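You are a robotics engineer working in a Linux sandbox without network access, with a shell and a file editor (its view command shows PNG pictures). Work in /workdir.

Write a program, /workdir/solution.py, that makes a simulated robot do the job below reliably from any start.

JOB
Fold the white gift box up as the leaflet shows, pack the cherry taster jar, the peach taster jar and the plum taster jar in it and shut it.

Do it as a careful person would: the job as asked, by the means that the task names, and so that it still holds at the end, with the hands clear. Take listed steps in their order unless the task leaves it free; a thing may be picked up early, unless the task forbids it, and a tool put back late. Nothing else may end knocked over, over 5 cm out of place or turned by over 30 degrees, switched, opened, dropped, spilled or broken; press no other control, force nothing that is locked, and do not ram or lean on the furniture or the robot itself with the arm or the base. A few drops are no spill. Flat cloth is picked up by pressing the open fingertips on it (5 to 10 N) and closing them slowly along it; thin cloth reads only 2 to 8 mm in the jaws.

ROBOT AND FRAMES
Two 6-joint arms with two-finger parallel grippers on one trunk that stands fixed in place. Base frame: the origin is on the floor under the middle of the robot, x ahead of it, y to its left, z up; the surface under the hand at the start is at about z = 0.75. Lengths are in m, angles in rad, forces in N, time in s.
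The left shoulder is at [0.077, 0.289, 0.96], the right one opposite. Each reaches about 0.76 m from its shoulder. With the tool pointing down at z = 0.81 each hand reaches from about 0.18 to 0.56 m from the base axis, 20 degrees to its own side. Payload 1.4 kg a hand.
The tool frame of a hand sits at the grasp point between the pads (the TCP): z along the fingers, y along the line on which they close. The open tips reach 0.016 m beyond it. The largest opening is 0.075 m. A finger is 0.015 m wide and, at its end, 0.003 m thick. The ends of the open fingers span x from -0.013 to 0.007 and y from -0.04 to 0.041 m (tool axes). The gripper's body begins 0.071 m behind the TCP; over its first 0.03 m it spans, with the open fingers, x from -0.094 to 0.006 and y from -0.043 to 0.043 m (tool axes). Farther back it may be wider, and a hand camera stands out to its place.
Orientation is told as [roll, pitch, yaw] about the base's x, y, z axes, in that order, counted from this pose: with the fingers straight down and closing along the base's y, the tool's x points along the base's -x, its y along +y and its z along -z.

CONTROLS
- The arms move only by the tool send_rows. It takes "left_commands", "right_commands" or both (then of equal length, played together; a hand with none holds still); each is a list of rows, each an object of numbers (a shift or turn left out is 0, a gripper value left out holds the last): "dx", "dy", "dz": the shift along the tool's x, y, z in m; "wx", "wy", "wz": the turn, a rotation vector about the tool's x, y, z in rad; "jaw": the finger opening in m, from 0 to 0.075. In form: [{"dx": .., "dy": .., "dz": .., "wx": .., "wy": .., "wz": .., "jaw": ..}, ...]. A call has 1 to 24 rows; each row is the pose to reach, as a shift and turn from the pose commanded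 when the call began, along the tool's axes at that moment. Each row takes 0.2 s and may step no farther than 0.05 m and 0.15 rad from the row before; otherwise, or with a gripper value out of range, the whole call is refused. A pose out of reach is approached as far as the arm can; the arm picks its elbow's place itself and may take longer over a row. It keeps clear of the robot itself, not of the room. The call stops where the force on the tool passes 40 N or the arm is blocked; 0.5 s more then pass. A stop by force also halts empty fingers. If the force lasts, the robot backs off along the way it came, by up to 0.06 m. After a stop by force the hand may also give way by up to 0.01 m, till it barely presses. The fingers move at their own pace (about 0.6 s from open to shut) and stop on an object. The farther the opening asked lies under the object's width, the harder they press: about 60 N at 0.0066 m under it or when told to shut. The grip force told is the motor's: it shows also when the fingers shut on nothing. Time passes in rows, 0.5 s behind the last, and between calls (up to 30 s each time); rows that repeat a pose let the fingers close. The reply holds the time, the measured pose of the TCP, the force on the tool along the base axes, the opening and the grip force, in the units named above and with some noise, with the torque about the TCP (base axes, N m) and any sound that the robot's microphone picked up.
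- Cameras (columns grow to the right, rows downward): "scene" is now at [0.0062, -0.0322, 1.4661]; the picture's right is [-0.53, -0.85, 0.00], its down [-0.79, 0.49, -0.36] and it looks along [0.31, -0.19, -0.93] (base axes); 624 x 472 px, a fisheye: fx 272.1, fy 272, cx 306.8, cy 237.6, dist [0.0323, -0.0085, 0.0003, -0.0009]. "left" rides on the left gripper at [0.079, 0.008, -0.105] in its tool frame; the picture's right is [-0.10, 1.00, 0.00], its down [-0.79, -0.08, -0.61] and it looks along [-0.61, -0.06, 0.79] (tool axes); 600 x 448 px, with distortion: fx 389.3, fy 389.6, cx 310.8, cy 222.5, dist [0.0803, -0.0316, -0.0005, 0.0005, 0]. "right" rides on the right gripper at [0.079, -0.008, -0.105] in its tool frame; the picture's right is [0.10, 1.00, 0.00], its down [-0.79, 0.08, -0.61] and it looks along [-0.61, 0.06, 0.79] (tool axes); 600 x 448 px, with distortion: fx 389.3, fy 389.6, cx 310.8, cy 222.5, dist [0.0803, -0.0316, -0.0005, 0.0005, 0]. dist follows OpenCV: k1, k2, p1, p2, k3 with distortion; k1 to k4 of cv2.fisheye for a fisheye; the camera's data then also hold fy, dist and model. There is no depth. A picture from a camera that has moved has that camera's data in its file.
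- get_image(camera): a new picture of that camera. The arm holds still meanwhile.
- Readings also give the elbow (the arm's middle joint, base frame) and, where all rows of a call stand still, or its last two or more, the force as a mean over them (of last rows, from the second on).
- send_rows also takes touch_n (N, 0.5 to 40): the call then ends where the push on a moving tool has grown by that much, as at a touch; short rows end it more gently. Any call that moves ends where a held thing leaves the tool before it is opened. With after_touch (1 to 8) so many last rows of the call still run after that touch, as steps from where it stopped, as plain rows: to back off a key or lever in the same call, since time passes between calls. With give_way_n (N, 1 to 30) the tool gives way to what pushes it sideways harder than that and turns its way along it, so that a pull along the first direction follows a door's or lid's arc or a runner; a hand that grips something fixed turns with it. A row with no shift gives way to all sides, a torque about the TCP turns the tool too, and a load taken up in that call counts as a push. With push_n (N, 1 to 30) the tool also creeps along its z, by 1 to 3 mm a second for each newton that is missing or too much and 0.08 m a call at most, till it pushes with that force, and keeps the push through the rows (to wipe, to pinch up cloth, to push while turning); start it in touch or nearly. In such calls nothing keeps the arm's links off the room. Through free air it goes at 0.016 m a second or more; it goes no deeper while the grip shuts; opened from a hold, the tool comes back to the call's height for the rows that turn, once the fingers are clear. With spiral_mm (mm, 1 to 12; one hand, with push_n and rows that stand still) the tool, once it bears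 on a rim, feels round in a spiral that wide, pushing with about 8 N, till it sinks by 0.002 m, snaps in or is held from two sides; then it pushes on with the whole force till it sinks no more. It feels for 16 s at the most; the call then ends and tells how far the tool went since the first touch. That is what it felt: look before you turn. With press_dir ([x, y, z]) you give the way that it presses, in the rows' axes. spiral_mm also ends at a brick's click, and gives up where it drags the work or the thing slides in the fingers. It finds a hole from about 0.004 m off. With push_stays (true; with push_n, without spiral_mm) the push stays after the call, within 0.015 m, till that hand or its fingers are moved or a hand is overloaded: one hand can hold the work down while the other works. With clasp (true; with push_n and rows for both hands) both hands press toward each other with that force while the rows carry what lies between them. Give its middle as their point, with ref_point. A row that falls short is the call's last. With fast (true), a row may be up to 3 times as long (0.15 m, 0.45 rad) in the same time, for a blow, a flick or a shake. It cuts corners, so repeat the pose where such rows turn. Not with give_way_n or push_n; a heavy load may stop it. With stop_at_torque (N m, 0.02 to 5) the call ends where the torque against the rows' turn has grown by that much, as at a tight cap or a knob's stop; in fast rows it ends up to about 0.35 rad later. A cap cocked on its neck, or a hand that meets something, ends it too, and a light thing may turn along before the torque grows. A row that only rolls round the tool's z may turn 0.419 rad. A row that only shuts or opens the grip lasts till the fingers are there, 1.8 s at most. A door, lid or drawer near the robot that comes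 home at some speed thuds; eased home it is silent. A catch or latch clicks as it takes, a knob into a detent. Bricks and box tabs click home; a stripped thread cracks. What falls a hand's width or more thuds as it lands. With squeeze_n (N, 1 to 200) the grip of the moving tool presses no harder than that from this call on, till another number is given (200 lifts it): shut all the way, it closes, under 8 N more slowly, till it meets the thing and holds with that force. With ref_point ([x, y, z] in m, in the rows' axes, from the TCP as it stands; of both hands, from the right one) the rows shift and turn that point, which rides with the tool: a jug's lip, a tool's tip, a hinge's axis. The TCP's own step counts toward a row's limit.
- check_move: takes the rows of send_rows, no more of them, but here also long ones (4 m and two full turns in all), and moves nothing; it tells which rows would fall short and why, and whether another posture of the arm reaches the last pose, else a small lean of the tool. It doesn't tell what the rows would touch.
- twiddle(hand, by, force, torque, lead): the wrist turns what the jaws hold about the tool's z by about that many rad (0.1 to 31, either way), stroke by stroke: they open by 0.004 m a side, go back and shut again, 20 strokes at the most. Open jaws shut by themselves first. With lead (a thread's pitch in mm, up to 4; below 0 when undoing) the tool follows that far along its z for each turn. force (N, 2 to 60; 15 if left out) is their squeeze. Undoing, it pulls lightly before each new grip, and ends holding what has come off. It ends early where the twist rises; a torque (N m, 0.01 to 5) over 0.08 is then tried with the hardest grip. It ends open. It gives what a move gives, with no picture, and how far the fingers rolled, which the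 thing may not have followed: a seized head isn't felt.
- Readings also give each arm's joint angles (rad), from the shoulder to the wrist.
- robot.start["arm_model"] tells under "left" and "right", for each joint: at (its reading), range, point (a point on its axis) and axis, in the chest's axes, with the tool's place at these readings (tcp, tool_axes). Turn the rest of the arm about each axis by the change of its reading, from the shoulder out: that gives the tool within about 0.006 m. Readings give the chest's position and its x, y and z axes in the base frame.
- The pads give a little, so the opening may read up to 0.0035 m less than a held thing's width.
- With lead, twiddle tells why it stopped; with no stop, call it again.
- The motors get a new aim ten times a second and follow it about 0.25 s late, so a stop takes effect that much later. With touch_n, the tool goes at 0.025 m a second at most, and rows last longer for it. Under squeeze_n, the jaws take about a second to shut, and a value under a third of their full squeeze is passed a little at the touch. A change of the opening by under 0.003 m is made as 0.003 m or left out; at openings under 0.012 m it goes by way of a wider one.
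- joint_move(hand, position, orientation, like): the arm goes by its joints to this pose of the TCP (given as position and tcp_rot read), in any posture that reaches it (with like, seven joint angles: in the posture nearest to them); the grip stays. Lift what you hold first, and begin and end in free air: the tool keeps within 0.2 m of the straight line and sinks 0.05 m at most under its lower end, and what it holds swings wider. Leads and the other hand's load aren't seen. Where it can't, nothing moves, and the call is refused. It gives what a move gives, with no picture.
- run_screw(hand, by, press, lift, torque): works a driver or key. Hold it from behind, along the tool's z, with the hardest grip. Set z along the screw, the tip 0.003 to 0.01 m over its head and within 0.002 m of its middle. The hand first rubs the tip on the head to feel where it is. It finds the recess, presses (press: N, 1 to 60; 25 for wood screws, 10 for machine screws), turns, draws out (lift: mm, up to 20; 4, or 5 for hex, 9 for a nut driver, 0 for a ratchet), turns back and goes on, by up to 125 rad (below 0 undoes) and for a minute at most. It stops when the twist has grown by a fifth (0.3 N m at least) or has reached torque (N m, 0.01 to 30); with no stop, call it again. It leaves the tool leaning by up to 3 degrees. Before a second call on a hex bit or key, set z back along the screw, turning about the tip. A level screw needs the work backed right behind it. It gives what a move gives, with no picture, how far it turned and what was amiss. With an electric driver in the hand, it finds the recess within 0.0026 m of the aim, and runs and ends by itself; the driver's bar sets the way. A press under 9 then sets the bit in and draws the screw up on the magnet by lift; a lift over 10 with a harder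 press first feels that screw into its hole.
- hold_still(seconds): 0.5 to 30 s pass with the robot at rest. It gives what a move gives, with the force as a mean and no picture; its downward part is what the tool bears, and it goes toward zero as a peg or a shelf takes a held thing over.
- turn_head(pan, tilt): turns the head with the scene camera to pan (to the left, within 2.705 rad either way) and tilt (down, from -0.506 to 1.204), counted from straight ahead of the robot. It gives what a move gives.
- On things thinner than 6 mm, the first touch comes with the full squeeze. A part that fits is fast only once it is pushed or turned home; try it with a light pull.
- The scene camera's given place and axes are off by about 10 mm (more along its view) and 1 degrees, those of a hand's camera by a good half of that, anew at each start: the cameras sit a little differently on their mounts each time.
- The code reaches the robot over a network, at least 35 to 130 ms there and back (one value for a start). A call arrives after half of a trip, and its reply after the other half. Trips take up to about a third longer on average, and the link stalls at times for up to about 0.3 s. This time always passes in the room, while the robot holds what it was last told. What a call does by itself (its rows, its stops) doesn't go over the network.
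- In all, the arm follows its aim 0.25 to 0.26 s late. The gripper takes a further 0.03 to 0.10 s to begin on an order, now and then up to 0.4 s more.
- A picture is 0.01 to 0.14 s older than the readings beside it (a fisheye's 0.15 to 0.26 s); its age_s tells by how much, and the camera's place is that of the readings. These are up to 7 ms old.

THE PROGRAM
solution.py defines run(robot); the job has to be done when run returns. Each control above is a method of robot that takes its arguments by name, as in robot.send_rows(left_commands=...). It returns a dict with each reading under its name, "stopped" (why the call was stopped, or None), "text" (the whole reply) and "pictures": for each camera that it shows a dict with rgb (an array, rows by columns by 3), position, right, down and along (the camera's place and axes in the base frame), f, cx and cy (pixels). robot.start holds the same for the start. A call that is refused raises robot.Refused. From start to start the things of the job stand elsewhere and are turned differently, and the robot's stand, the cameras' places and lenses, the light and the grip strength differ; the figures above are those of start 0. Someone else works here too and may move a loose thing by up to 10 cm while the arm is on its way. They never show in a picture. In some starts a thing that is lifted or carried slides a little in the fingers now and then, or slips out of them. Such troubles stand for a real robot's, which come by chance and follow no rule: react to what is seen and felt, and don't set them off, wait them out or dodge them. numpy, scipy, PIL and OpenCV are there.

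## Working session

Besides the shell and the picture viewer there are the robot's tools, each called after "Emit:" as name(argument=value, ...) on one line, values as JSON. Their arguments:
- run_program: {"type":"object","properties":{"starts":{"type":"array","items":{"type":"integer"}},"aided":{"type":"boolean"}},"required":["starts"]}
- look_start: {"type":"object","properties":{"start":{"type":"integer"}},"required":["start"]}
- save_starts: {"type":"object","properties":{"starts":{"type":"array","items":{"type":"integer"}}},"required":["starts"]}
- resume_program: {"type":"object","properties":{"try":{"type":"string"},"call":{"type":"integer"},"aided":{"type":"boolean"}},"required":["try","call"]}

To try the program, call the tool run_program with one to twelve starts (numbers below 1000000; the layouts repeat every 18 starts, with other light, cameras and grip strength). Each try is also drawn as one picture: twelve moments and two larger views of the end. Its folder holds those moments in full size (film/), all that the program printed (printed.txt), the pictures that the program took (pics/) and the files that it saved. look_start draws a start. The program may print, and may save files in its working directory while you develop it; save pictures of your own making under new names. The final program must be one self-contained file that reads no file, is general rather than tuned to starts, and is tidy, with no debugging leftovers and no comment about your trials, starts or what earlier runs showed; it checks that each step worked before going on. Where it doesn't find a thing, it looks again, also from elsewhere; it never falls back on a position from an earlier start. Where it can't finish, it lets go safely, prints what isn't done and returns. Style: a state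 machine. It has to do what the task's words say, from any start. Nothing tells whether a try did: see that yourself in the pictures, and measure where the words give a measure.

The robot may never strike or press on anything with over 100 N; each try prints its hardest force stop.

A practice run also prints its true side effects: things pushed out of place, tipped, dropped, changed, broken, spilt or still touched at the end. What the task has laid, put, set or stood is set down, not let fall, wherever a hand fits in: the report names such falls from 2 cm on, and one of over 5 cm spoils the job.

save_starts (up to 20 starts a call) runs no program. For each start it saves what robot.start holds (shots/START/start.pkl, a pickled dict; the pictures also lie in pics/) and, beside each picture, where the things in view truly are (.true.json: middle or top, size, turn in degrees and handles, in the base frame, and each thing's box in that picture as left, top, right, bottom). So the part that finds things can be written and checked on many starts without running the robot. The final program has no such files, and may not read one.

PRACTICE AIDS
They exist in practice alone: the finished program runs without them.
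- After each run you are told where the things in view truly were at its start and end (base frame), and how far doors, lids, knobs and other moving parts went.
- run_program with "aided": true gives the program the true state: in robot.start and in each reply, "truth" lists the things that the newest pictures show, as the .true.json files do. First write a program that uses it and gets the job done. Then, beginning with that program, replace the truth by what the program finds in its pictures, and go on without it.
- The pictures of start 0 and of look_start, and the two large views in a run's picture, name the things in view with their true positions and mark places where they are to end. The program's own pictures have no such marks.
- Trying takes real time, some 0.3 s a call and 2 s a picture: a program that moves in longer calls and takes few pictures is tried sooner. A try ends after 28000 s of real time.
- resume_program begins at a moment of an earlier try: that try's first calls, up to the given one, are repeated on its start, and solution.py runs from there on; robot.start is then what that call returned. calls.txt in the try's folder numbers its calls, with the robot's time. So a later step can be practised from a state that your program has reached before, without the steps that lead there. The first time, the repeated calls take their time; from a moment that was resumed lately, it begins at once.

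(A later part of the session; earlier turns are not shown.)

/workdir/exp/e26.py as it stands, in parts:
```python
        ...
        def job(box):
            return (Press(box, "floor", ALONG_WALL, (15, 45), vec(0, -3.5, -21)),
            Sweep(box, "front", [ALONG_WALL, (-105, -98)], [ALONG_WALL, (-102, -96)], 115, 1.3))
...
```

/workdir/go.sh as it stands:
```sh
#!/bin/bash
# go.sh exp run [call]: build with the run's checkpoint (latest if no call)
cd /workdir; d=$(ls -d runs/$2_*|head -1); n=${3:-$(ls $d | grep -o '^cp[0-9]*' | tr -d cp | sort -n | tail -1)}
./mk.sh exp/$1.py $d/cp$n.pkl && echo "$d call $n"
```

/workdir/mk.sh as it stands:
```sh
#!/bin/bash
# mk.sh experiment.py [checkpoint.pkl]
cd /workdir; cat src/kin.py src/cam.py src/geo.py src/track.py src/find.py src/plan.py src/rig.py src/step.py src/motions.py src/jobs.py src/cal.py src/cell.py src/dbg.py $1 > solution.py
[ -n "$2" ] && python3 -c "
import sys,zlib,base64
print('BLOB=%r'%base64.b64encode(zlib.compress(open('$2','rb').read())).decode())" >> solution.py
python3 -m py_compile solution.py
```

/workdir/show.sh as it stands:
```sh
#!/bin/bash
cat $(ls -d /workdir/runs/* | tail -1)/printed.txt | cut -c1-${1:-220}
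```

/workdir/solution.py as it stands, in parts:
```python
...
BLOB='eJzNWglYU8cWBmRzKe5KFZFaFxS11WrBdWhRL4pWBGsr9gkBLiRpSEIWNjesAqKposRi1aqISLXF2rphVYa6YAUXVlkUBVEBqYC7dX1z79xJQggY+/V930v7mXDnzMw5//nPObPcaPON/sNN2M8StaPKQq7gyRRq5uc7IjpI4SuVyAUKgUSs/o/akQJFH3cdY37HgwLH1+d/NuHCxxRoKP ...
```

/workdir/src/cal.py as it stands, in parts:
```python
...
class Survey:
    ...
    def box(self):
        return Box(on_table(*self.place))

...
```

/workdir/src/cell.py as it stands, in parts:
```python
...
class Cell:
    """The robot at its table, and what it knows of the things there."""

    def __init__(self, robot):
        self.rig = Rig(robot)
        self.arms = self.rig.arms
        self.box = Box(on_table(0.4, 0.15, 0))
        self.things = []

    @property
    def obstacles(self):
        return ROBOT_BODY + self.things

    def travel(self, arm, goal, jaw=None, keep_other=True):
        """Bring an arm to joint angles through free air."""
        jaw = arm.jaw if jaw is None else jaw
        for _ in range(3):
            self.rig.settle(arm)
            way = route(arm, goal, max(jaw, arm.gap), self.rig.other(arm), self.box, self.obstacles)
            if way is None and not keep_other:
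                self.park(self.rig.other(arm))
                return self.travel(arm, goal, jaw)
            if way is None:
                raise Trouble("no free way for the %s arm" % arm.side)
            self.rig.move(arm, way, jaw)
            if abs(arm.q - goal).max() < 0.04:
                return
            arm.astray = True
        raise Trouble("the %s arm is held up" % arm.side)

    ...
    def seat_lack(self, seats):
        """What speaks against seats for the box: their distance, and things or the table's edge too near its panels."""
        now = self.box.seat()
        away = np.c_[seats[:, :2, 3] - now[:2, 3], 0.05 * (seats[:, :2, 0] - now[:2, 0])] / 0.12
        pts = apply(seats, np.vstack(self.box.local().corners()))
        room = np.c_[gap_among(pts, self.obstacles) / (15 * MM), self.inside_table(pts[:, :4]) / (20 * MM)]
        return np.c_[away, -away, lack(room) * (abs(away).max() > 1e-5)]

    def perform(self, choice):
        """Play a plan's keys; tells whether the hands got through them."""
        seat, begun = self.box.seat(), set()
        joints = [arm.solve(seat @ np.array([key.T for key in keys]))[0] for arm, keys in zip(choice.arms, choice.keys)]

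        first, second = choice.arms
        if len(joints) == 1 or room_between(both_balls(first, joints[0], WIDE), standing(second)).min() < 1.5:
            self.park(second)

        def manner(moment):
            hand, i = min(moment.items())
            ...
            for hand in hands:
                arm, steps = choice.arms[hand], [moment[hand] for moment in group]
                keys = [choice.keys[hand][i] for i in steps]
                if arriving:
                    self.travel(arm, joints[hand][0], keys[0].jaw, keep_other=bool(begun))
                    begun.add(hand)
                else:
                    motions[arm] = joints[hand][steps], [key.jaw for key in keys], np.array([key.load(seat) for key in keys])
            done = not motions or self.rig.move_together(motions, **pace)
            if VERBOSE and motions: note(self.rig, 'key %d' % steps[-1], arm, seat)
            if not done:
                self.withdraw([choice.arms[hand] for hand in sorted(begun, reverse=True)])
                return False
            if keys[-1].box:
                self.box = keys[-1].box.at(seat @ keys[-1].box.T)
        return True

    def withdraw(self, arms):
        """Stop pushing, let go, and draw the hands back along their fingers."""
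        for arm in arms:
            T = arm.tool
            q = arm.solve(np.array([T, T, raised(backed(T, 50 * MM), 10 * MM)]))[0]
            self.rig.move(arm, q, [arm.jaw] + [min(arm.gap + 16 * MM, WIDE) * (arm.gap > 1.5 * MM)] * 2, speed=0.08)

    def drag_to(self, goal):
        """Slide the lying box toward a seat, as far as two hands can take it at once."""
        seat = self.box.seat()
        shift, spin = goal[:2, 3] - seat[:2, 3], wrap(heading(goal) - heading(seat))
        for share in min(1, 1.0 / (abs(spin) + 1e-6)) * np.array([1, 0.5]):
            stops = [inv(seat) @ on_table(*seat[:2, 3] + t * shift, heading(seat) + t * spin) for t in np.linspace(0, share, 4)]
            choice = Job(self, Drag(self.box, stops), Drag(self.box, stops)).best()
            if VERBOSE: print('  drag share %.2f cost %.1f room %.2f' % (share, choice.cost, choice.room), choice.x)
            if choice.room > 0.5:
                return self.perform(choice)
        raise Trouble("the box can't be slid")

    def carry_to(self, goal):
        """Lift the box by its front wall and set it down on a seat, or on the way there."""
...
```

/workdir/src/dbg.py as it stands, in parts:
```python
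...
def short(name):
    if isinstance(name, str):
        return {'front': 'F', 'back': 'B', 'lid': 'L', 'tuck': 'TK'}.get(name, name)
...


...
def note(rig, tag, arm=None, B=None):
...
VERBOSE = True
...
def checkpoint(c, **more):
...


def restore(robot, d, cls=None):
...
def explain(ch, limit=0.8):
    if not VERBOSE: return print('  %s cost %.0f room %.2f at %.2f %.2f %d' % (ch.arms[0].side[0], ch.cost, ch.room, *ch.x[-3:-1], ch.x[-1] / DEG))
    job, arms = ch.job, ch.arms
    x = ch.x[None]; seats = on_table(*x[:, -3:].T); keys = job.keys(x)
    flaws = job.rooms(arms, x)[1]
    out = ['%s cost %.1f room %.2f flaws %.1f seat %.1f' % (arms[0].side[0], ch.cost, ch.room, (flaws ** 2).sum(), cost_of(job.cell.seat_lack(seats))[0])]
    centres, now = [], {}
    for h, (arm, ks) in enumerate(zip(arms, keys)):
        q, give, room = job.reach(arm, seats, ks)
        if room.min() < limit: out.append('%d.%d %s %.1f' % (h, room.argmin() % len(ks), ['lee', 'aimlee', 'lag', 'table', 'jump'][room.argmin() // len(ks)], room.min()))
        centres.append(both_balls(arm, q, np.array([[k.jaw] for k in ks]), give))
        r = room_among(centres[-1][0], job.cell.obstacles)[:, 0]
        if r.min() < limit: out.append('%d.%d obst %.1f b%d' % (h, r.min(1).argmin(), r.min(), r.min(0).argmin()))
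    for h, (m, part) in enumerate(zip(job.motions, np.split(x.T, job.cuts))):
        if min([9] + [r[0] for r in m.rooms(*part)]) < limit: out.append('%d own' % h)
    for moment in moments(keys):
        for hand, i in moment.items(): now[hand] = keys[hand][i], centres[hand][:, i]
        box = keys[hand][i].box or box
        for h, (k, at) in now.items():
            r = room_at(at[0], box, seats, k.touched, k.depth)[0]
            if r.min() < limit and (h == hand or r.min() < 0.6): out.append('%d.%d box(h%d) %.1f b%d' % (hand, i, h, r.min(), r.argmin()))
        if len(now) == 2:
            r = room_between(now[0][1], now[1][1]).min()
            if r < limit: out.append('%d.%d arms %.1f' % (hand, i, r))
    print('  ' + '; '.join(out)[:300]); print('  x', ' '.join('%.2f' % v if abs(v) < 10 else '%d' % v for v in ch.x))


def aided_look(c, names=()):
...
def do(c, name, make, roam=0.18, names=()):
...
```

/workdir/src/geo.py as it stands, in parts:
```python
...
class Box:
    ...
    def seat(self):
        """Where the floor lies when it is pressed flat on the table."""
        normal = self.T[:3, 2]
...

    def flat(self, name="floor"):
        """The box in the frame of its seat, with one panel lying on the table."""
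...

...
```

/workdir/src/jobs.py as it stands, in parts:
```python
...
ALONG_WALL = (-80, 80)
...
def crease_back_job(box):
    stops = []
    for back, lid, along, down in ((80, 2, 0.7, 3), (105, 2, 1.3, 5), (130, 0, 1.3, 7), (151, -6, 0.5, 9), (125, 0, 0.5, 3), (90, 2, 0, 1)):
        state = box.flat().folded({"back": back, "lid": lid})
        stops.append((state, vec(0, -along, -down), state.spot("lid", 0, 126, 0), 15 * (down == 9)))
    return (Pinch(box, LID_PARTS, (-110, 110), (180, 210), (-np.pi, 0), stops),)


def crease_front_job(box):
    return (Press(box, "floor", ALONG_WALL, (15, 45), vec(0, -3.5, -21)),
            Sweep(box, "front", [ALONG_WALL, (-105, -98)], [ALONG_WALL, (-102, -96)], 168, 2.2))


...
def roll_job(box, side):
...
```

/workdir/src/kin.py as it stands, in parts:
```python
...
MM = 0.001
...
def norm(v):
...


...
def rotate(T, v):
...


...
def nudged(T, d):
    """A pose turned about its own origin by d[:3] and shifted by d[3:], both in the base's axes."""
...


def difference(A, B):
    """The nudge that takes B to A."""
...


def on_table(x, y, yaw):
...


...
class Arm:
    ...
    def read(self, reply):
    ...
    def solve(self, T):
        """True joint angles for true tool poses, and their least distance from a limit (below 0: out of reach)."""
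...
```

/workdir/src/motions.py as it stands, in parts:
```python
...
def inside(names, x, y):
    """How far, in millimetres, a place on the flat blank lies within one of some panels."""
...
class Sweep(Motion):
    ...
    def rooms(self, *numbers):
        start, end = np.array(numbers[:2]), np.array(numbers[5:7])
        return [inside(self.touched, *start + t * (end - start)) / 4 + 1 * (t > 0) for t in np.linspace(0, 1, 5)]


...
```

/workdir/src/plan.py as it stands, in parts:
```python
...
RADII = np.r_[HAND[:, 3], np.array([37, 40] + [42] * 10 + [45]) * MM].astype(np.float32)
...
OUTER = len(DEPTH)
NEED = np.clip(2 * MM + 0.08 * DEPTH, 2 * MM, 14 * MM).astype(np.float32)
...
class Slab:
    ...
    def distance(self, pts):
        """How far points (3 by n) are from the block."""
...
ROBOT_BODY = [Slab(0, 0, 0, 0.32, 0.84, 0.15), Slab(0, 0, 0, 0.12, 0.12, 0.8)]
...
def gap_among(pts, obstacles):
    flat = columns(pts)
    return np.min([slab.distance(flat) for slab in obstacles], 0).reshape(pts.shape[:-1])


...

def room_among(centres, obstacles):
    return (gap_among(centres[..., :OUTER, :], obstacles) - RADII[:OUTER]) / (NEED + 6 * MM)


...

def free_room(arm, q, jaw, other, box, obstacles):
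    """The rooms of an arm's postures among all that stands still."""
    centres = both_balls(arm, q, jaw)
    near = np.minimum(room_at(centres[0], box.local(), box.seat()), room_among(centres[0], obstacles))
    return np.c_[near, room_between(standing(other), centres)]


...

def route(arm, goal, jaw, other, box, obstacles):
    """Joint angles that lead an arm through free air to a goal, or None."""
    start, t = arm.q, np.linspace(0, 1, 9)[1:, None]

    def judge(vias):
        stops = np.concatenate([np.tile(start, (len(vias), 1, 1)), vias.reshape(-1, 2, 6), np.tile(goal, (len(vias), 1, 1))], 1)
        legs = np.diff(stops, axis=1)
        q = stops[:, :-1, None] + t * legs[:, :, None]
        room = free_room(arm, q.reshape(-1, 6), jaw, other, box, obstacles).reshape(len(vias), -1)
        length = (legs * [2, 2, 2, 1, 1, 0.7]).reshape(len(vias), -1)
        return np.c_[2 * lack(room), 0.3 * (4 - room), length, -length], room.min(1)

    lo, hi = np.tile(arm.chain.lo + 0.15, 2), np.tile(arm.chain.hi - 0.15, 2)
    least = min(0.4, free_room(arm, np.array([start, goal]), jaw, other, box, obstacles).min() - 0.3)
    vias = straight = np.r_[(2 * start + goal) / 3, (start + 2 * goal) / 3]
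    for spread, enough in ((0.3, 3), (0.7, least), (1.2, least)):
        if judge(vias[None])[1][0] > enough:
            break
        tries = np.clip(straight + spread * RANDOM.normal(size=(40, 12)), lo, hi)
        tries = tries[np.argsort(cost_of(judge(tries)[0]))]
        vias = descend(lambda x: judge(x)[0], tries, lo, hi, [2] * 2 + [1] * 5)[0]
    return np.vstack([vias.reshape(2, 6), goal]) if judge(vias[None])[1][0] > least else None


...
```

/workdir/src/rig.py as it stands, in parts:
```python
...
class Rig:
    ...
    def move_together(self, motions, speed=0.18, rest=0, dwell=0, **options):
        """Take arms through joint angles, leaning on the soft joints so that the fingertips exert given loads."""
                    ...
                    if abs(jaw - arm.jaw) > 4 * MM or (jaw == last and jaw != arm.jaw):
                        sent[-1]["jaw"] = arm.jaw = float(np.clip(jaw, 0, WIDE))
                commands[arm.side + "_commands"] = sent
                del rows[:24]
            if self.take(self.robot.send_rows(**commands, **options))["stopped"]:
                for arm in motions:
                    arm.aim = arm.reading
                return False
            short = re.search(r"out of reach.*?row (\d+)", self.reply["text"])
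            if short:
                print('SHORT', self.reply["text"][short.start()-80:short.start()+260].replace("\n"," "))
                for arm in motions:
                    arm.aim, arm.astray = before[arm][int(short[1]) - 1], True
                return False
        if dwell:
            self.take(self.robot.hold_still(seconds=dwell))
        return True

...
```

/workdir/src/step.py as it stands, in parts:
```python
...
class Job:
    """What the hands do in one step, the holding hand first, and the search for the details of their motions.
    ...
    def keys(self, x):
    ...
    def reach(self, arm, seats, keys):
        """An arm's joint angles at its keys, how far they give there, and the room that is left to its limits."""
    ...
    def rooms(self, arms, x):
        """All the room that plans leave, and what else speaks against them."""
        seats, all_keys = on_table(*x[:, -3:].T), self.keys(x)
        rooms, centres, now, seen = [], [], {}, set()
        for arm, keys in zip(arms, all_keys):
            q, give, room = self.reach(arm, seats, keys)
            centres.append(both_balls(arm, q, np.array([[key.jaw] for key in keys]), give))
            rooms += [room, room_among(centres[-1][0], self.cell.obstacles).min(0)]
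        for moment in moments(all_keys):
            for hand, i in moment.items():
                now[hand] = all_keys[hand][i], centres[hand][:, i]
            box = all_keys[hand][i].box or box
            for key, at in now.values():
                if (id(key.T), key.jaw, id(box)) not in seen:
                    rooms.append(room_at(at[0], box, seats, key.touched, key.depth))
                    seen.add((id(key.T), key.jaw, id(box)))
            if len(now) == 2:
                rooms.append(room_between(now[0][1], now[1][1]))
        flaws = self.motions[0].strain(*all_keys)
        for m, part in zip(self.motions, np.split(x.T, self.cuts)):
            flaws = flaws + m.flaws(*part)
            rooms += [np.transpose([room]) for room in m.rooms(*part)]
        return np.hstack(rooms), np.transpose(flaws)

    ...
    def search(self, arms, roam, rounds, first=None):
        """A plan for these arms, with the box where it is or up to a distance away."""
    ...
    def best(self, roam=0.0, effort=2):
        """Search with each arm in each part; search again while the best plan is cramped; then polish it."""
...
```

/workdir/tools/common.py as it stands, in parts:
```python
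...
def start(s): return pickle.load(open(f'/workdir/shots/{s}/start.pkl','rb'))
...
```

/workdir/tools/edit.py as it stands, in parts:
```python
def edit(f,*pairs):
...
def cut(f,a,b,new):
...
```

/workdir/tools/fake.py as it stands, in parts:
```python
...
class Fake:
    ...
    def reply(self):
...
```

Emit:
resume_program(try="038_start2", call=151, aided=true)

```text
start 2: the program ran to its end; ended at 668 s after 33 calls; force stops 0; side effects: none; picture: runs/046_start2/film.png
truly, at the start (base frame, m): white gift box middle [0.389, 0.171, 0.751], turned -64.0 degrees; cherry taster jar middle [0.385, -0.25, 0.773], turned -68.0 degrees; white gift box inside top [0.393, 0.173, 0.753], turned -64.0 degrees; peach taster jar middle [0.459, -0.22, 0.773], turned -68.0 degrees; plum taster jar middle [0.533, -0.189, 0.773], turned -68.0 degrees; white gift box front wall middle [0.315, 0.136, 0.751], turned to 0.0 degrees (shut 90.0, open 0.0); white gift box right front ear middle [0.365, 0.035, 0.751], turned to -0.0 degrees (shut 90.0, open 0.0); white gift box left front ear middle [0.267, 0.238, 0.751], turned to -0.0 degrees (shut 90.0, open 0.0); white gift box right outer wall middle [0.443, 0.06, 0.751], turned to -0.0 degrees (shut 90.0, open 0.0); white gift box left outer wall middle [0.335, 0.283, 0.751], turned to -0.0 degrees (shut 90.0, open 0.0); white gift box back wall middle [0.463, 0.207, 0.751], turned to -0.0 degrees (shut 90.0, open 0.0); white gift box right wall top middle [0.458, 0.029, 0.751], turned to -0.0 degrees (shut 90.0, open 0.0); white gift box left wall top middle [0.32, 0.313, 0.751], turned to -0.0 degrees (shut 90.0, open 0.0); white gift box right back ear middle [0.51, 0.105, 0.751], turned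 to 0.0 degrees (shut 90.0, open 0.0); white gift box right inner wall middle [0.472, 0.0, 0.751], turned to -0.0 degrees (shut 90.0, open 0.0); white gift box left back ear middle [0.412, 0.308, 0.751], turned to 0.0 degrees (shut 90.0, open 0.0)
truly, at the end (base frame, m): white gift box middle [0.417, 0.035, 0.751], turned 38.0 degrees; cherry taster jar middle [0.385, -0.25, 0.773], turned -68.0 degrees; white gift box inside top [0.414, 0.039, 0.753], turned 38.0 degrees; peach taster jar middle [0.459, -0.22, 0.773], turned -68.0 degrees; plum taster jar middle [0.533, -0.189, 0.773], turned -68.0 degrees; white gift box tuck flap middle [0.307, 0.174, 0.892], turned to 1.3 degrees (shut 90.0, open 0.0); white gift box lid middle [0.339, 0.134, 0.834], turned to 0.5 degrees (shut 90.0, open 0.0); white gift box right lid wing middle [0.42, 0.199, 0.834], turned to 0.1 degrees (shut 90.0, open 0.0); white gift box left front ear middle [0.365, -0.08, 0.78], turned to -1.2 degrees (shut 90.0, open 0.0); white gift box left lid wing middle [0.257, 0.069, 0.834], turned to 0.1 degrees (shut 90.0, open 0.0); white gift box back wall middle [0.372, 0.092, 0.774], turned to 47.8 degrees (shut 90.0, open 0.0); white gift box right back ear middle [0.461, 0.161, 0.773], turned to 0.0 degrees (shut 90.0, open 0.0); white gift box left wall top middle [0.293, -0.062, 0.752], turned to -0.0 degrees (shut 90.0, open 0.0); white gift box left inner wall middle [0.267, -0.083, 0.752], turned to -0.0 degrees (shut 90.0, open 0.0); white gift box left outer wall middle [0.319, -0.041, 0.752], turned to 0.0 degrees (shut 90.0, open 0.0); taster jar tray middle [0.459, -0.22, 0.755], turned -68.0 degrees
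truly, parts that move: white gift box front wall turns from 90 (shut) to 0 (open) degrees: 0 at the start, 0 to 129.9 on the way, 77.2 at the end; white gift box right front ear turns from 90 (shut) to 0 (open) degrees: -0 at the start, -0 to -0 on the way, 0 at the end; white gift box left front ear turns from 90 (shut) to 0 (open) degrees: -0 at the start, -1.3 to -0 on the way, -1.2 at the end; white gift box right outer wall turns from 90 (shut) to 0 (open) degrees: -0 at the start, -0 to -0 on the way, 0 at the end; white gift box left outer wall turns from 90 (shut) to 0 (open) degrees: -0 at the start, -0 to -0 on the way, 0 at the end; white gift box back wall turns from 90 (shut) to 0 (open) degrees: -0 at the start, -0 to 47.9 on the way, 47.8 at the end; white gift box right wall top turns from 90 (shut) to 0 (open) degrees: -0 at the start, -0 to 0.1 on the way, 0.1 at the end; white gift box left wall top turns from 90 (shut) to 0 (open) degrees: -0 at the start, -0 to -0 on the way, -0 at the end
  l cost 2.2 room 0.76 flaws 0.0 seat 0.0; 1.2 obst 0.8 b50; 1.2 box(h1) 0.8 b6
  x -13 29 0.04 -0.08 2.87 -11 -105 0.20 0.51 -0.03 -13 -99 0.15 0.64 -0.08 0.41 0.03 0.66
435 key 1 l -14,29,10 F 0,0,-1 g0 | F=23 B=48 (416 36 y39 t0) 
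437 key 2 l -20,32,-1 F 1,-4,-17 g0 | F=23 B=48 (416 36 y39 t0) 
444 key 6 r -14,-24,46 F -1,4,-1 g0 | F=122 B=48 (416 36 y39 t0) 
   held F=130 B=48 (416 36 y38 t0)
476 key 7 r -15,-17,43 F -1,4,-1 g0 | F=130 B=48 (416 36 y38 t0) 
478 key 9 r -25,-82,105 F 0,0,0 g0 | F=77 B=48 (416 36 y38 t0) 
479 key 4 l -15,34,39 F -1,1,2 g0 | F=77 B=48 (416 36 y38 t0) 
look 166: F=77 B=48 TK=2 box(0.407 0.034 0.751 y38 t0) share 0.96 off [-0.  -0.3  0.7 -1.   1.5  0.6]
  l cost 0.1 room 1.57 flaws 0.1 seat 0.0
  x 16 32 -0.03 -0.15 -0.10 17 -104 0.82 -0.09 -0.67 15 -99 0.86 0.01 -0.68 0.41 0.03 0.67
494 key 1 l 18,32,11 F 0,0,-1 g0 | F=77 B=48 (416 36 y38 t0) 
495 key 2 l 18,37,-2 F 1,-4,-17 g0 | F=77 B=48 (416 36 y38 t0) 
502 key 4 r 6,-12,42 F 1,3,-3 g0 | F=130 B=48 (416 36 y38 t0) 
   held F=77 B=48 (416 36 y38 t0)
   held F=77 B=48 (416 36 y38 t0)
   held F=77 B=48 (416 36 y38 t0)
   held F=77 B=48 (416 36 y38 t0)
   held F=77 B=48 (417 35 y38 t0)
656 key 5 r -13,14,26 F 0,0,0 g0 | F=77 B=48 (417 35 y38 t0) 
658 key 7 r -41,-37,95 F -1,0,1 g0 | F=77 B=48 (417 35 y38 t0) 
660 key 4 l 16,40,40 F 0,1,2 g0 | F=77 B=48 (417 35 y38 t0) 
look 184: F=77 B=48 TK=1 box(0.407 0.034 0.750 y38 t0) share 0.94 off [ 0.2  0.   0.5 -2.4  1.9  0.1]
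```

```bash
cd /workdir && ./show.sh 200 | head -70
```

```text
  l cost 2.2 room 0.76 flaws 0.0 seat 0.0; 1.2 obst 0.8 b50; 1.2 box(h1) 0.8 b6
  x -13 29 0.04 -0.08 2.87 -11 -105 0.20 0.51 -0.03 -13 -99 0.15 0.64 -0.08 0.41 0.03 0.66
435 key 1 l -14,29,10 F 0,0,-1 g0 | F=23 B=48 (416 36 y39 t0) 
437 key 2 l -20,32,-1 F 1,-4,-17 g0 | F=23 B=48 (416 36 y39 t0) 
444 key 6 r -14,-24,46 F -1,4,-1 g0 | F=122 B=48 (416 36 y39 t0) 
   held F=130 B=48 (416 36 y38 t0)
476 key 7 r -15,-17,43 F -1,4,-1 g0 | F=130 B=48 (416 36 y38 t0) 
478 key 9 r -25,-82,105 F 0,0,0 g0 | F=77 B=48 (416 36 y38 t0) 
479 key 4 l -15,34,39 F -1,1,2 g0 | F=77 B=48 (416 36 y38 t0) 
look 166: F=77 B=48 TK=2 box(0.407 0.034 0.751 y38 t0) share 0.96 off [-0.  -0.3  0.7 -1.   1.5  0.6]
  l cost 0.1 room 1.57 flaws 0.1 seat 0.0
  x 16 32 -0.03 -0.15 -0.10 17 -104 0.82 -0.09 -0.67 15 -99 0.86 0.01 -0.68 0.41 0.03 0.67
494 key 1 l 18,32,11 F 0,0,-1 g0 | F=77 B=48 (416 36 y38 t0) 
495 key 2 l 18,37,-2 F 1,-4,-17 g0 | F=77 B=48 (416 36 y38 t0) 
502 key 4 r 6,-12,42 F 1,3,-3 g0 | F=130 B=48 (416 36 y38 t0) 
   held F=77 B=48 (416 36 y38 t0)
   held F=77 B=48 (416 36 y38 t0)
   held F=77 B=48 (416 36 y38 t0)
   held F=77 B=48 (416 36 y38 t0)
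   held F=77 B=48 (417 35 y38 t0)
656 key 5 r -13,14,26 F 0,0,0 g0 | F=77 B=48 (417 35 y38 t0) 
658 key 7 r -41,-37,95 F -1,0,1 g0 | F=77 B=48 (417 35 y38 t0) 
660 key 4 l 16,40,40 F 0,1,2 g0 | F=77 B=48 (417 35 y38 t0) 
look 184: F=77 B=48 TK=1 box(0.407 0.034 0.750 y38 t0) share 0.94 off [ 0.2  0.   0.5 -2.4  1.9  0.1]
```

```bash
cd /workdir && python3 - <<'EOF'
exec(open('tools/edit.py').read())
edit('step.py',"rooms += [room, room_among(centres[-1][0], self.cell.obstacles).min(0)]",
 "rooms += [room, room_around(centres[-1], self.cell.things).min(0)]")
edit('plan.py','''def room_among(centres, obstacles):
    return (gap_among(centres[..., :OUTER, :], obstacles) - RADII[:OUTER]) / (NEED + 6 * MM)
''','''def room_around(centres, things):
    """The outer balls' room at things on the table and, true or told, at the robot's body."""
    outer = centres[..., :OUTER, :]
    gap = np.minimum(gap_among(outer[0], things), gap_among(outer, ROBOT_BODY).min(0))
    return (gap - RADII[:OUTER]) / (NEED + 6 * MM)
''',
"def free_room(arm, q, jaw, other, box, obstacles):","def free_room(arm, q, jaw, other, box, things):",
"room_among(centres[0], obstacles))","room_around(centres, things))",
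"def route(arm, goal, jaw, other, box, obstacles):","def route(arm, goal, jaw, other, box, things):",
"jaw, other, box, obstacles)","jaw, other, box, things)",
"return np.min([slab.distance(flat) for slab in obstacles], 0)","return np.min([slab.distance(flat) for slab in obstacles] + [np.ones_like(flat[0])], 0)")
edit('dbg.py',"room_among(centres[-1][0], job.cell.obstacles)","room_around(centres[-1], job.cell.things)")
edit('cell.py',"self.box, self.obstacles)","self.box, self.things)",'''    @property
    def obstacles(self):
        return ROBOT_BODY + self.things

''','',"gap_among(pts, self.obstacles)","gap_among(pts, ROBOT_BODY + self.things)",
'''            done = not motions or self.rig.move_together(motions, **pace)
            if VERBOSE and motions: note(self.rig, 'key %d' % steps[-1], arm, seat)
            if not done:
                self.withdraw([choice.arms[hand] for hand in sorted(begun, reverse=True)])
                return False
''','''            done &= not motions or self.rig.move_together(motions, **pace)
            if VERBOSE and motions: note(self.rig, 'key %d' % steps[-1], arm, seat)
''','''seat @ keys[-1].box.T)
        return True''','''seat @ keys[-1].box.T)
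        return done''',"seat, begun = self.box.seat(), set()","seat, begun, done = self.box.seat(), set(), True")
cut('cell.py','    def withdraw','    def drag_to','')
cut('rig.py','            short = re.search','        if dwell:','''            short = re.search(r"out of reach.*?row (\\d+).*?short by ([\\d.]+) m and ([\\d.]+) rad", self.reply["text"])
            if short:
                print('SHORT', self.reply["text"][short.start()-12:short.end()].replace("\\n"," "))
                for arm in motions:
                    last, missed = before[arm][int(short[1]) - 1:][:2]
                    step = difference(missed, last)
                    lost = (float(short[2]) + 0.1 * float(short[3])) / (norm(step[3:]) + 0.1 * norm(step[:3]) + 1e-9)
                    arm.aim, arm.astray = nudged(last, max(1 - lost, 0) * step), True
                return False
''')
edit('jobs.py','(151, -6, 0.5, 9), (125, 0, 0.5, 3)','(153, -3, 0.3, 10), (125, 0, 0.5, 3)','15 * (down == 9)','12 * (down == 10)','(130, 0, 1.3, 7)','(130, 2, 0.8, 7.5)',
 '[ALONG_WALL, (-102, -96)], 168, 2.2','[ALONG_WALL, (-99, -94)], 168, 2.2')
edit('motions.py','''        return [inside(self.touched, *start + t * (end - start)) / 4 + 1 * (t > 0) for t in np.linspace(0, 1, 5)]''',
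'''        notch = [(abs(x) - 14) / 8 for x in (start[0], end[0] * np.sign(start[0]) * (end[0] * start[0] > 0))] * (self.crease == "front")
        return notch + [inside(self.touched, *start + t * (end - start)) / 4 + 1 * (t > 0) for t in np.linspace(0, 1, 5)]''')
edit('motions.py','''notch = [(abs(x) - 14) / 8 for x in (start[0], end[0] * np.sign(start[0]) * (end[0] * start[0] > 0))]''','''notch = [(x * np.sign(start[0]) - 14) / 8 for x in (start[0], end[0])]''')
EOF
grep -n "obstacles" src/*.py | grep -v rig0; ./go.sh e25 038 151
```

```text
src/plan.py:65:def gap_among(pts, obstacles):
src/plan.py:67:    return np.min([slab.distance(flat) for slab in obstacles] + [np.ones_like(flat[0])], 0).reshape(pts.shape[:-1])
runs/038_start2 call 151
```

Emit:
resume_program(try="038_start2", call=151, aided=true)

```text
start 2: the program ran to its end; ended at 954 s after 231 calls; force stops 0; side effects: none; picture: runs/047_start2/film.png
truly, at the start (base frame, m): white gift box middle [0.389, 0.171, 0.751], turned -64.0 degrees; cherry taster jar middle [0.385, -0.25, 0.773], turned -68.0 degrees; white gift box inside top [0.393, 0.173, 0.753], turned -64.0 degrees; peach taster jar middle [0.459, -0.22, 0.773], turned -68.0 degrees; plum taster jar middle [0.533, -0.189, 0.773], turned -68.0 degrees; white gift box front wall middle [0.315, 0.136, 0.751], turned to 0.0 degrees (shut 90.0, open 0.0); white gift box right front ear middle [0.365, 0.035, 0.751], turned to -0.0 degrees (shut 90.0, open 0.0); white gift box left front ear middle [0.267, 0.238, 0.751], turned to -0.0 degrees (shut 90.0, open 0.0); white gift box right outer wall middle [0.443, 0.06, 0.751], turned to -0.0 degrees (shut 90.0, open 0.0); white gift box left outer wall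 middle [0.335, 0.283, 0.751], turned to -0.0 degrees (shut 90.0, open 0.0); white gift box back wall middle [0.463, 0.207, 0.751], turned to -0.0 degrees (shut 90.0, open 0.0); white gift box right wall top middle [0.458, 0.029, 0.751], turned to -0.0 degrees (shut 90.0, open 0.0); white gift box left wall top middle [0.32, 0.313, 0.751], turned to -0.0 degrees (shut 90.0, open 0.0); white gift box right back ear middle [0.51, 0.105, 0.751], turned to 0.0 degrees (shut 90.0, open 0.0); white gift box right inner wall middle [0.472, 0.0, 0.751], turned to -0.0 degrees (shut 90.0, open 0.0); white gift box left back ear middle [0.412, 0.308, 0.751], turned to 0.0 degrees (shut 90.0, open 0.0)
truly, at the end (base frame, m): white gift box middle [0.385, 0.083, 0.751], turned -44.0 degrees; cherry taster jar middle [0.385, -0.25, 0.773], turned -68.0 degrees; white gift box inside top [0.388, 0.086, 0.753], turned -44.0 degrees; peach taster jar middle [0.459, -0.22, 0.773], turned -68.0 degrees; plum taster jar middle [0.533, -0.189, 0.773], turned -68.0 degrees; white gift box left lid wing middle [0.359, 0.206, 0.861], turned to 1.4 degrees (shut 90.0, open 0.0); white gift box left inner wall middle [0.252, 0.213, 0.783], turned to -0.3 degrees (shut 90.0, open 0.0); white gift box front wall middle [0.348, 0.045, 0.782], turned to 87.0 degrees (shut 90.0, open 0.0); white gift box left wall top middle [0.274, 0.191, 0.773], turned to -0.4 degrees (shut 90.0, open 0.0); white gift box right front ear middle [0.428, -0.002, 0.782], turned to 89.3 degrees (shut 90.0, open 0.0); white gift box right inner wall middle [0.461, 0.009, 0.821], turned to 60.4 degrees (shut 90.0, open 0.0); white gift box left front ear middle [0.298, 0.125, 0.782], turned to 87.2 degrees (shut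 90.0, open 0.0); white gift box left outer wall middle [0.297, 0.168, 0.762], turned to 19.0 degrees (shut 90.0, open 0.0); white gift box left back ear middle [0.343, 0.172, 0.784], turned to 84.4 degrees (shut 90.0, open 0.0); white gift box right wall top middle [0.479, -0.009, 0.803], turned to 38.3 degrees (shut 90.0, open 0.0); white gift box right outer wall middle [0.465, 0.004, 0.775], turned to 51.1 degrees (shut 90.0, open 0.0)
truly, parts that move: white gift box front wall turns from 90 (shut) to 0 (open) degrees: 0 at the start, 0 to 147.4 on the way, 87 at the end; white gift box right front ear turns from 90 (shut) to 0 (open) degrees: -0 at the start, -29.6 to 165.8 on the way, 89.3 at the end; white gift box left front ear turns from 90 (shut) to 0 (open) degrees: -0 at the start, -29.6 to 163 on the way, 87.2 at the end; white gift box right outer wall turns from 90 (shut) to 0 (open) degrees: -0 at the start, -0 to 90.4 on the way, 51.1 at the end; white gift box left outer wall turns from 90 (shut) to 0 (open) degrees: -0 at the start, -0 to 24 on the way, 19 at the end; white gift box back wall turns from 90 (shut) to 0 (open) degrees: -0 at the start, -0 to 144.6 on the way, 79.8 at the end; white gift box right wall top turns from 90 (shut) to 0 (open) degrees: -0 at the start, -0 to 75.5 on the way, 38.3 at the end; white gift box left wall top turns from 90 (shut) to 0 (open) degrees: -0 at the start, -0.4 to -0 on the way, -0.4 at the end
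rfe=89 rbe=93 rO=22 (385 83 y-44 t0) 
906 key 11 l 27,52,22 F 0,0,1 g26 | F=87 B=78 lfe=87 lbe=84 lO=19 rfe=89 rbe=93 rO=22 (385 83 y-44 t0) 
907 key 12 l 24,54,83 F 0,0,3 g26 | F=87 B=78 lfe=87 lbe=84 lO=19 rfe=89 rbe=93 (385 83 y-44 t0) 
look 358: F=88 B=78 rfe=89 rbe=93 rO=22 lfe=88 lbe=84 lO=19 box(0.377 0.082 0.750 y-44 t0) share 0.90 off [ 0.1  0.   0.3 -0.7  2.2 -0.4]
roll 1 3s
  l cost 1.5 room 1.29 flaws 0.3 seat 0.0
  x -57 7.42 0.35 -0.03 -0.39 -0.20 0.18 0.47 0.58 0.07 0.38 0.08 -0.77
923 key 1 l -59,9,9 F 0,0,-1 g0 | F=87 B=78 lfe=87 lbe=84 lO=19 rfe=89 rbe=93 (385 83 y-44 t0) 
925 key 2 l -68,3,1 F 1,1,-15 g0 | F=87 B=78 lfe=87 lbe=84 lO=19 rfe=89 rbe=93 (385 83 y-44 t0) 
928 key 1 r 276,2,34 F 0,1,-2 g75 | F=87 B=78 lfe=87 lbe=84 lO=19 (385 83 y-44 t0) 
929 key 2 r 259,-3,18 F 0,0,1 g75 | F=87 B=78 lfe=87 lbe=84 lO=19 (385 83 y-44 t0) 
932 key 3 r 179,0,94 F -1,0,0 g75 | F=87 B=78 lfe=87 lbe=84 lO=19 rO=60 rT=10 rI=9 (385 84 y-44 t0) 
934 key 4 r 120,-2,97 F -2,0,0 g75 | F=87 B=78 lfe=87 lbe=84 lO=19 rfe=90 rO=90 rT=11 rI=9 (385 84 y-44 t0) 
935 key 5 r 98,-4,84 F -2,-1,-1 g75 | B=78 lfe=87 lbe=84 lO=19 rfe=90 rbe=93 rO=90 rT=46 rI=13 (385 84 y-44 t0) 
936 key 6 r 91,-5,68 F -1,-1,-2 g75 | B=78 lfe=87 lbe=84 lO=19 rfe=90 rbe=93 rO=90 rT=67 rI=21 (385 84 y-44 t0) 
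937 key 7 r 91,-6,52 F -1,1,-4 g75 | F=87 B=79 lfe=87 lbe=84 lO=19 rfe=90 rbe=94 rO=90 rT=70 rI=44 (385 84 y-44 t0) 
938 key 8 r 74,-9,39 F 0,1,-4 g47 | F=87 B=79 lfe=87 lbe=84 lO=19 rfe=89 rbe=89 rO=88 rT=76 rI=52 (385 84 y-44 t0) 
939 key 9 r 79,-7,30 F 0,2,-4 g36 | F=87 B=79 lfe=87 lbe=84 lO=19 rfe=90 rbe=94 rO=90 rT=73 rI=72 (385 84 y-44 t0) 
940 key 10 r 88,-5,28 F 0,3,-4 g18 | F=87 B=79 lfe=87 lbe=84 lO=19 rfe=90 rbe=93 rO=90 rT=71 rI=97 (385 84 y-44 t0) 
943 key 11 r 91,-5,28 F 0,3,-5 g9 | F=87 B=80 lfe=87 lbe=84 lO=19 rfe=90 rbe=90 rO=90 rT=69 rI=111 (385 84 y-44 t0) 
945 key 12 r 89,-4,26 F 0,3,-4 g30 | F=87 B=80 lfe=87 lbe=84 lO=19 rfe=89 rbe=89 rO=89 rT=63 rI=99 (385 84 y-44 t0) 
946 key 13 r 88,-35,80 F 0,-1,1 g30 | F=87 B=80 lfe=87 lbe=84 lO=19 rfe=89 rbe=89 rO=63 rT=40 rI=63 (385 84 y-44 t0) 
947 key 3 l -65,7,5 F 1,0,0 g0 | F=87 B=80 lfe=87 lbe=84 lO=19 rfe=89 rbe=89 rO=62 rT=40 rI=63 (385 84 y-44 t0) 
948 key 4 l -69,8,38 F -1,0,3 g0 | B=80 lfe=87 lbe=84 lO=19 rfe=89 rbe=89 rO=62 rT=40 rI=63 (385 84 y-44 t0) 
look 382: F=87 B=79 TK=2 rfe=89 rbe=89 rO=51 rT=39 rI=61 lfe=88 lbe=85 lW=2 lO=19 box(0.377 0.082 0.749 y-45 t0) share 0.78 off [ 0.4 -0.2 -0.2 -0.4  2.4 -0.5]
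```

```bash
cd /workdir && ./show.sh 170 | head -75
```

```text
crease front 5s
  l cost 4 room 0.72 at 0.41 0.03 38
look 165: F=87 B=46 TK=1 rfe=-14 lfe=-14 box(0.407 0.033 0.750 y38 t0) share 0.94 off [-0.1  0.1  0.5 -1.6  0.4  0. ]
crease back 1s
  r cost 85.2 room -1.28 flaws 0.1 seat 0.0; 0.0 lee 0.7; 0.1 obst -1.3 b58
  x -66 210 -1.03 -0.95 0.41 0.03 0.66
  r cost 1.8 room 1.20 flaws 0.3 seat 1.0
  x -59 199 -0.48 -0.56 0.51 0.10 0.99
  r cost 0.0 room 1.60 flaws 0.0 seat 0.0
  x -58 -90 1.14 0.50 0.41 0.03 0.66
478 key 1 r -54,-53,25 F 0,0,0 g26 | F=88 B=46 lfe=-14 rfe=-14 (416 36 y38 t0) 
480 key 2 r -52,-53,24 F -1,0,1 g2 | F=87 B=46 lfe=-14 rfe=-14 (417 36 y38 t0) 
483 key 7 r 82,-80,26 F -1,0,0 g2 | F=85 B=46 lfe=-14 rfe=-14 (513 98 y57 t1) 
485 key 8 r 82,-79,23 F 0,0,1 g26 | F=86 B=46 lfe=-14 rfe=-14 (513 98 y57 t0) 
486 key 9 r 60,-91,82 F 0,0,1 g26 | F=86 B=46 lfe=-14 rfe=-14 (513 98 y57 t0) 
look 177: F=85 B=46 TK=1 rfe=-14 lfe=-14 box(0.504 0.094 0.750 y56 t0) share 0.94 off [-0.1 -0.2 -0.5 -1.5 -0.9 -0.2]
crease back 1s
  r cost 1.0 room 1.12 flaws 0.3 seat 0.0
  x -59 200 -0.50 -0.86 0.50 0.09 0.98
502 key 1 r -46,151,103 F 1,0,0 g26 | F=86 B=46 (513 98 y57 t0) 
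504 key 2 r -45,151,105 F 1,0,-1 g2 | F=86 B=45 (513 98 y57 t1) 
507 key 5 r -41,-59,109 F -1,1,-8 g3 | F=86 B=131 lfe=-14 (530 91 y56 t0) 
521 key 6 r -40,-88,74 F 1,0,-11 g3 | F=86 B=145 L=6 TK=-3 lfe=-14 lbe=-19 (529 92 y55 t0) 
524 key 8 r -40,45,147 F -2,0,-1 g2 | F=86 B=92 lfe=-14 lbe=-7 (517 101 y56 t0) 
525 key 9 r -46,47,139 F 0,0,0 g26 | F=86 B=88 lfe=-14 lbe=-7 (517 101 y56 t0) 
526 key 10 r -101,47,174 F -1,0,0 g26 | F=86 B=85 lfe=-14 lbe=-7 (516 100 y56 t0) 
look 192: F=86 B=85 rfe=-13 rbe=-7 lfe=-14 lbe=-7 box(0.508 0.096 0.750 y56 t0) share 0.78 off [-0.1 -0.   0.6 -0.5 -1.2 -0.2]
ear front -1 3s
  l cost 15 room 0.70 at 0.51 0.10 55
look 206: F=73 B=85 rfe=-14 rbe=-6 lfe=88 lbe=-7 box(0.507 0.097 0.750 y56 t0) share 0.77 off [-0.1  0.1  0.5 -1.1  0.6  0.2]
ear back -1 4s
  l cost 57 room -0.37 at 0.51 0.10 55
  l cost 11 room 0.91 at 0.44 0.15 89
  r cost 153 room -1.58 at 0.51 0.10 55
  r cost 0 room 1.53 at 0.51 0.10 55
look 218: F=86 B=81 rfe=-13 rbe=-7 lfe=88 lbe=-7 box(0.476 0.122 0.751 y72 t0) share 0.80 off [-0.2  0.2  0.1 -0.3 -1.5  0.9]
ear back -1 2s
  l cost 11 room 1.18 at 0.48 0.12 72
look 235: F=85 B=69 rfe=-14 rbe=-6 lfe=88 lbe=85 box(0.475 0.125 0.750 y72 t0) share 0.87 off [-0.  -0.2  0.  -1.6  0.8 -0.2]
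ear front 1 4s
  r cost 169 room -1.56 at 0.47 0.12 72
  r cost 9 room 1.26 at 0.37 0.08 107
  r cost 0 room 1.59 at 0.47 0.12 72
look 247: F=85 B=70 rfe=-14 rbe=-6 lfe=88 lbe=86 box(0.371 0.080 0.751 y107 t0) share 0.82 off [-0.  -0.2  0.2 -1.  -0.7  0.9]
ear front 1 2s
  r cost 9 room 1.25 at 0.37 0.08 106
look 262: F=73 B=69 rfe=89 rbe=-7 lfe=88 lbe=85 box(0.372 0.080 0.751 y107 t0) share 0.89 off [-0.2  0.   0.2 -0.5 -0.7  0.6]
ear back 1 4s
  r cost 82 room -0.96 at 0.37 0.08 106
  r cost 7 room 1.08 at 0.34 0.03 66
  l cost 0 room 1.84 at 0.37 0.08 106
look 275: F=87 B=69 rfe=90 rbe=-7 lfe=88 lbe=85 box(0.337 0.024 0.750 y67 t0) share 0.88 off [ 0.1 -0.   0.1 -1.3  1.8  0.1]
ear back 1 3s
  r cost 4 room 1.08 at 0.34 0.02 67
look 290: F=87 B=68 rfe=90 rbe=93 lfe=88 lbe=85 box(0.336 0.023 0.750 y67 t0) share 0.84 off [ 0.1  0.  -0.  -2.   1.2  0.4]
tilt 1 1s
  l cost 0 room 1.60 at 0.34 0.02 67
look 303: F=86 B=69 rfe=89 rbe=93 rO=23 lfe=88 lbe=85 box(0.334 0.027 0.751 y68 t0) share 0.83 off [ 0.2 -0.3  0.2 -1.6  2.9  0.5]
tilt -1 1s
  r cost 13 room 0.07 at 0.33 0.03 67
  r cost 0 room 1.55 at 0.34 0.01 57
  r cost 0 room 2.22 at 0.33 0.03 67
look 315: F=86 B=69 rfe=89 rbe=93 rO=23 lfe=88 lbe=85 box(0.339 0.012 0.750 y57 t0) share 0.84 off [ 0.1  0.2  0.6 -2.7  0.8 -0.1]
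tilt -1 1s
  r cost 0 room 1.56 at 0.34 0.01 56
look 327: F=87 B=79 rfe=89 rbe=93 rO=22 lfe=87 lbe=85 lW=2 lO=24 box(0.341 0.015 0.750 y56 t0) share 0.81 off [ 0.1 -0.1 -0.1 -1.9  0.1  0.1]
right back 0s
  r cost 0 room 1.60 at 0.34 0.01 56
look 339: F=87 B=83 TK=2 rfe=89 rbe=92 rO=22 lfe=88 lbe=85 lW=2 lO=22 box(0.345 0.014 0.750 y56 t0) share 0.87 off [-0.2 -0.2  0.4 -1.9 -0.2 -0.3]
roll 1 4s
  r cost 116.0 room -0.05 flaws 3.4 seat 0.0; 0.2 lag 0.8; 1.7 box(h1) 0.2 b58; 1.8 box(h1) 0.0 b57; 1.9 box(h1) -0.1 b57; 1.10 box(h1) 0.1 b57; 1.11 box(h1) 0.1 b57; 1.1
  x -56 3.16 0.38 0.05 0.04 25 0.34 -0.08 0.08 -0.43 0.35 0.01 0.97
  l cost 3.6 room 1.15 flaws 0.4 seat 0.8
  x -55 0.64 0.37 0.02 0.03 -0.64 0.19 0.47 0.59 0.74 0.38 0.08 -0.79
  l cost 0.0 room 2.21 flaws 0.0 seat 0.0
```

```bash
cd /workdir && ls runs/047_start2/*.pkl | grep cp; sed -n '355,385p' runs/047_start2/calls.txt | tr '\n' ';'; cat > exp/e27.py <<'EOF'
def run(robot):
    global VERBOSE
    c=restore(robot,BLOB); VERBOSE=0
    far=Job(c,*roll_job(c.box,1)).best(0.18); c.carry_to(on_table(0.38,0.08,-0.79)); aided_look(c)
    do(c,'right back',right_back_job)
    ch=Job(c,*roll_job(c.box,1)).best(); explain(ch)
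    hold,work=ch.keys; last=work[-3]
    ch.keys=[hold[:3],work[:10]]
    VERBOSE=2
    c.perform(ch)
    checkpoint(c,**c.more,T=last.T,seat=ch.seat,side=ch.arms[1].side)
    arm=ch.arms[1]; seat=ch.seat
    def go(tag,T,jaw,F=(0,0,0),**k):
        q=arm.solve((seat@T)[None])[0]
        c.rig.move_together({arm:(q,jaw,np.r_[rotate(seat,F),0,0,0][None])},speed=0.05,**k); note(c.rig,tag,arm,seat)
    for n in (4,7,12):
        go('sq %d'%n,last.T,0,rest=12,squeeze_n=n)
        go('down',last.T,0,(0,0,-8),rest=5,squeeze_n=n)
        go('open',last.T,0.02,rest=3)
EOF
./go.sh e27 047 339
```

```text
runs/047_start2/cp165.pkl
runs/047_start2/cp192.pkl
runs/047_start2/cp206.pkl
runs/047_start2/cp235.pkl
runs/047_start2/cp262.pkl
runs/047_start2/cp290.pkl
runs/047_start2/cp303.pkl
runs/047_start2/cp327.pkl
runs/047_start2/cp339.pkl
runs/047_start2/cp382.pkl
355 914.4 s send_rows;356 914.5 s get_image;357 914.6 s get_image;358 914.7 s get_image;359 922.2 s send_rows;360 923.2 s send_rows;361 925.2 s send_rows;362 927.7 s send_rows;363 928.9 s send_rows;364 929.9 s send_rows;365 932.5 s send_rows;366 934.3 s send_rows;367 935.5 s send_rows;368 936.7 s send_rows;369 937.7 s send_rows;370 938.7 s send_rows;371 939.5 s send_rows;372 940.5 s send_rows;373 943.3 s send_rows;374 945.1 s send_rows;375 946.5 s send_rows;376 947.9 s send_rows;377 948.9 s send_rows;378 951.5 s send_rows;379 953.9 s send_rows;380 954.0 s get_image;381 954.1 s get_image;382 954.3 s get_image;runs/047_start2 call 339
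```

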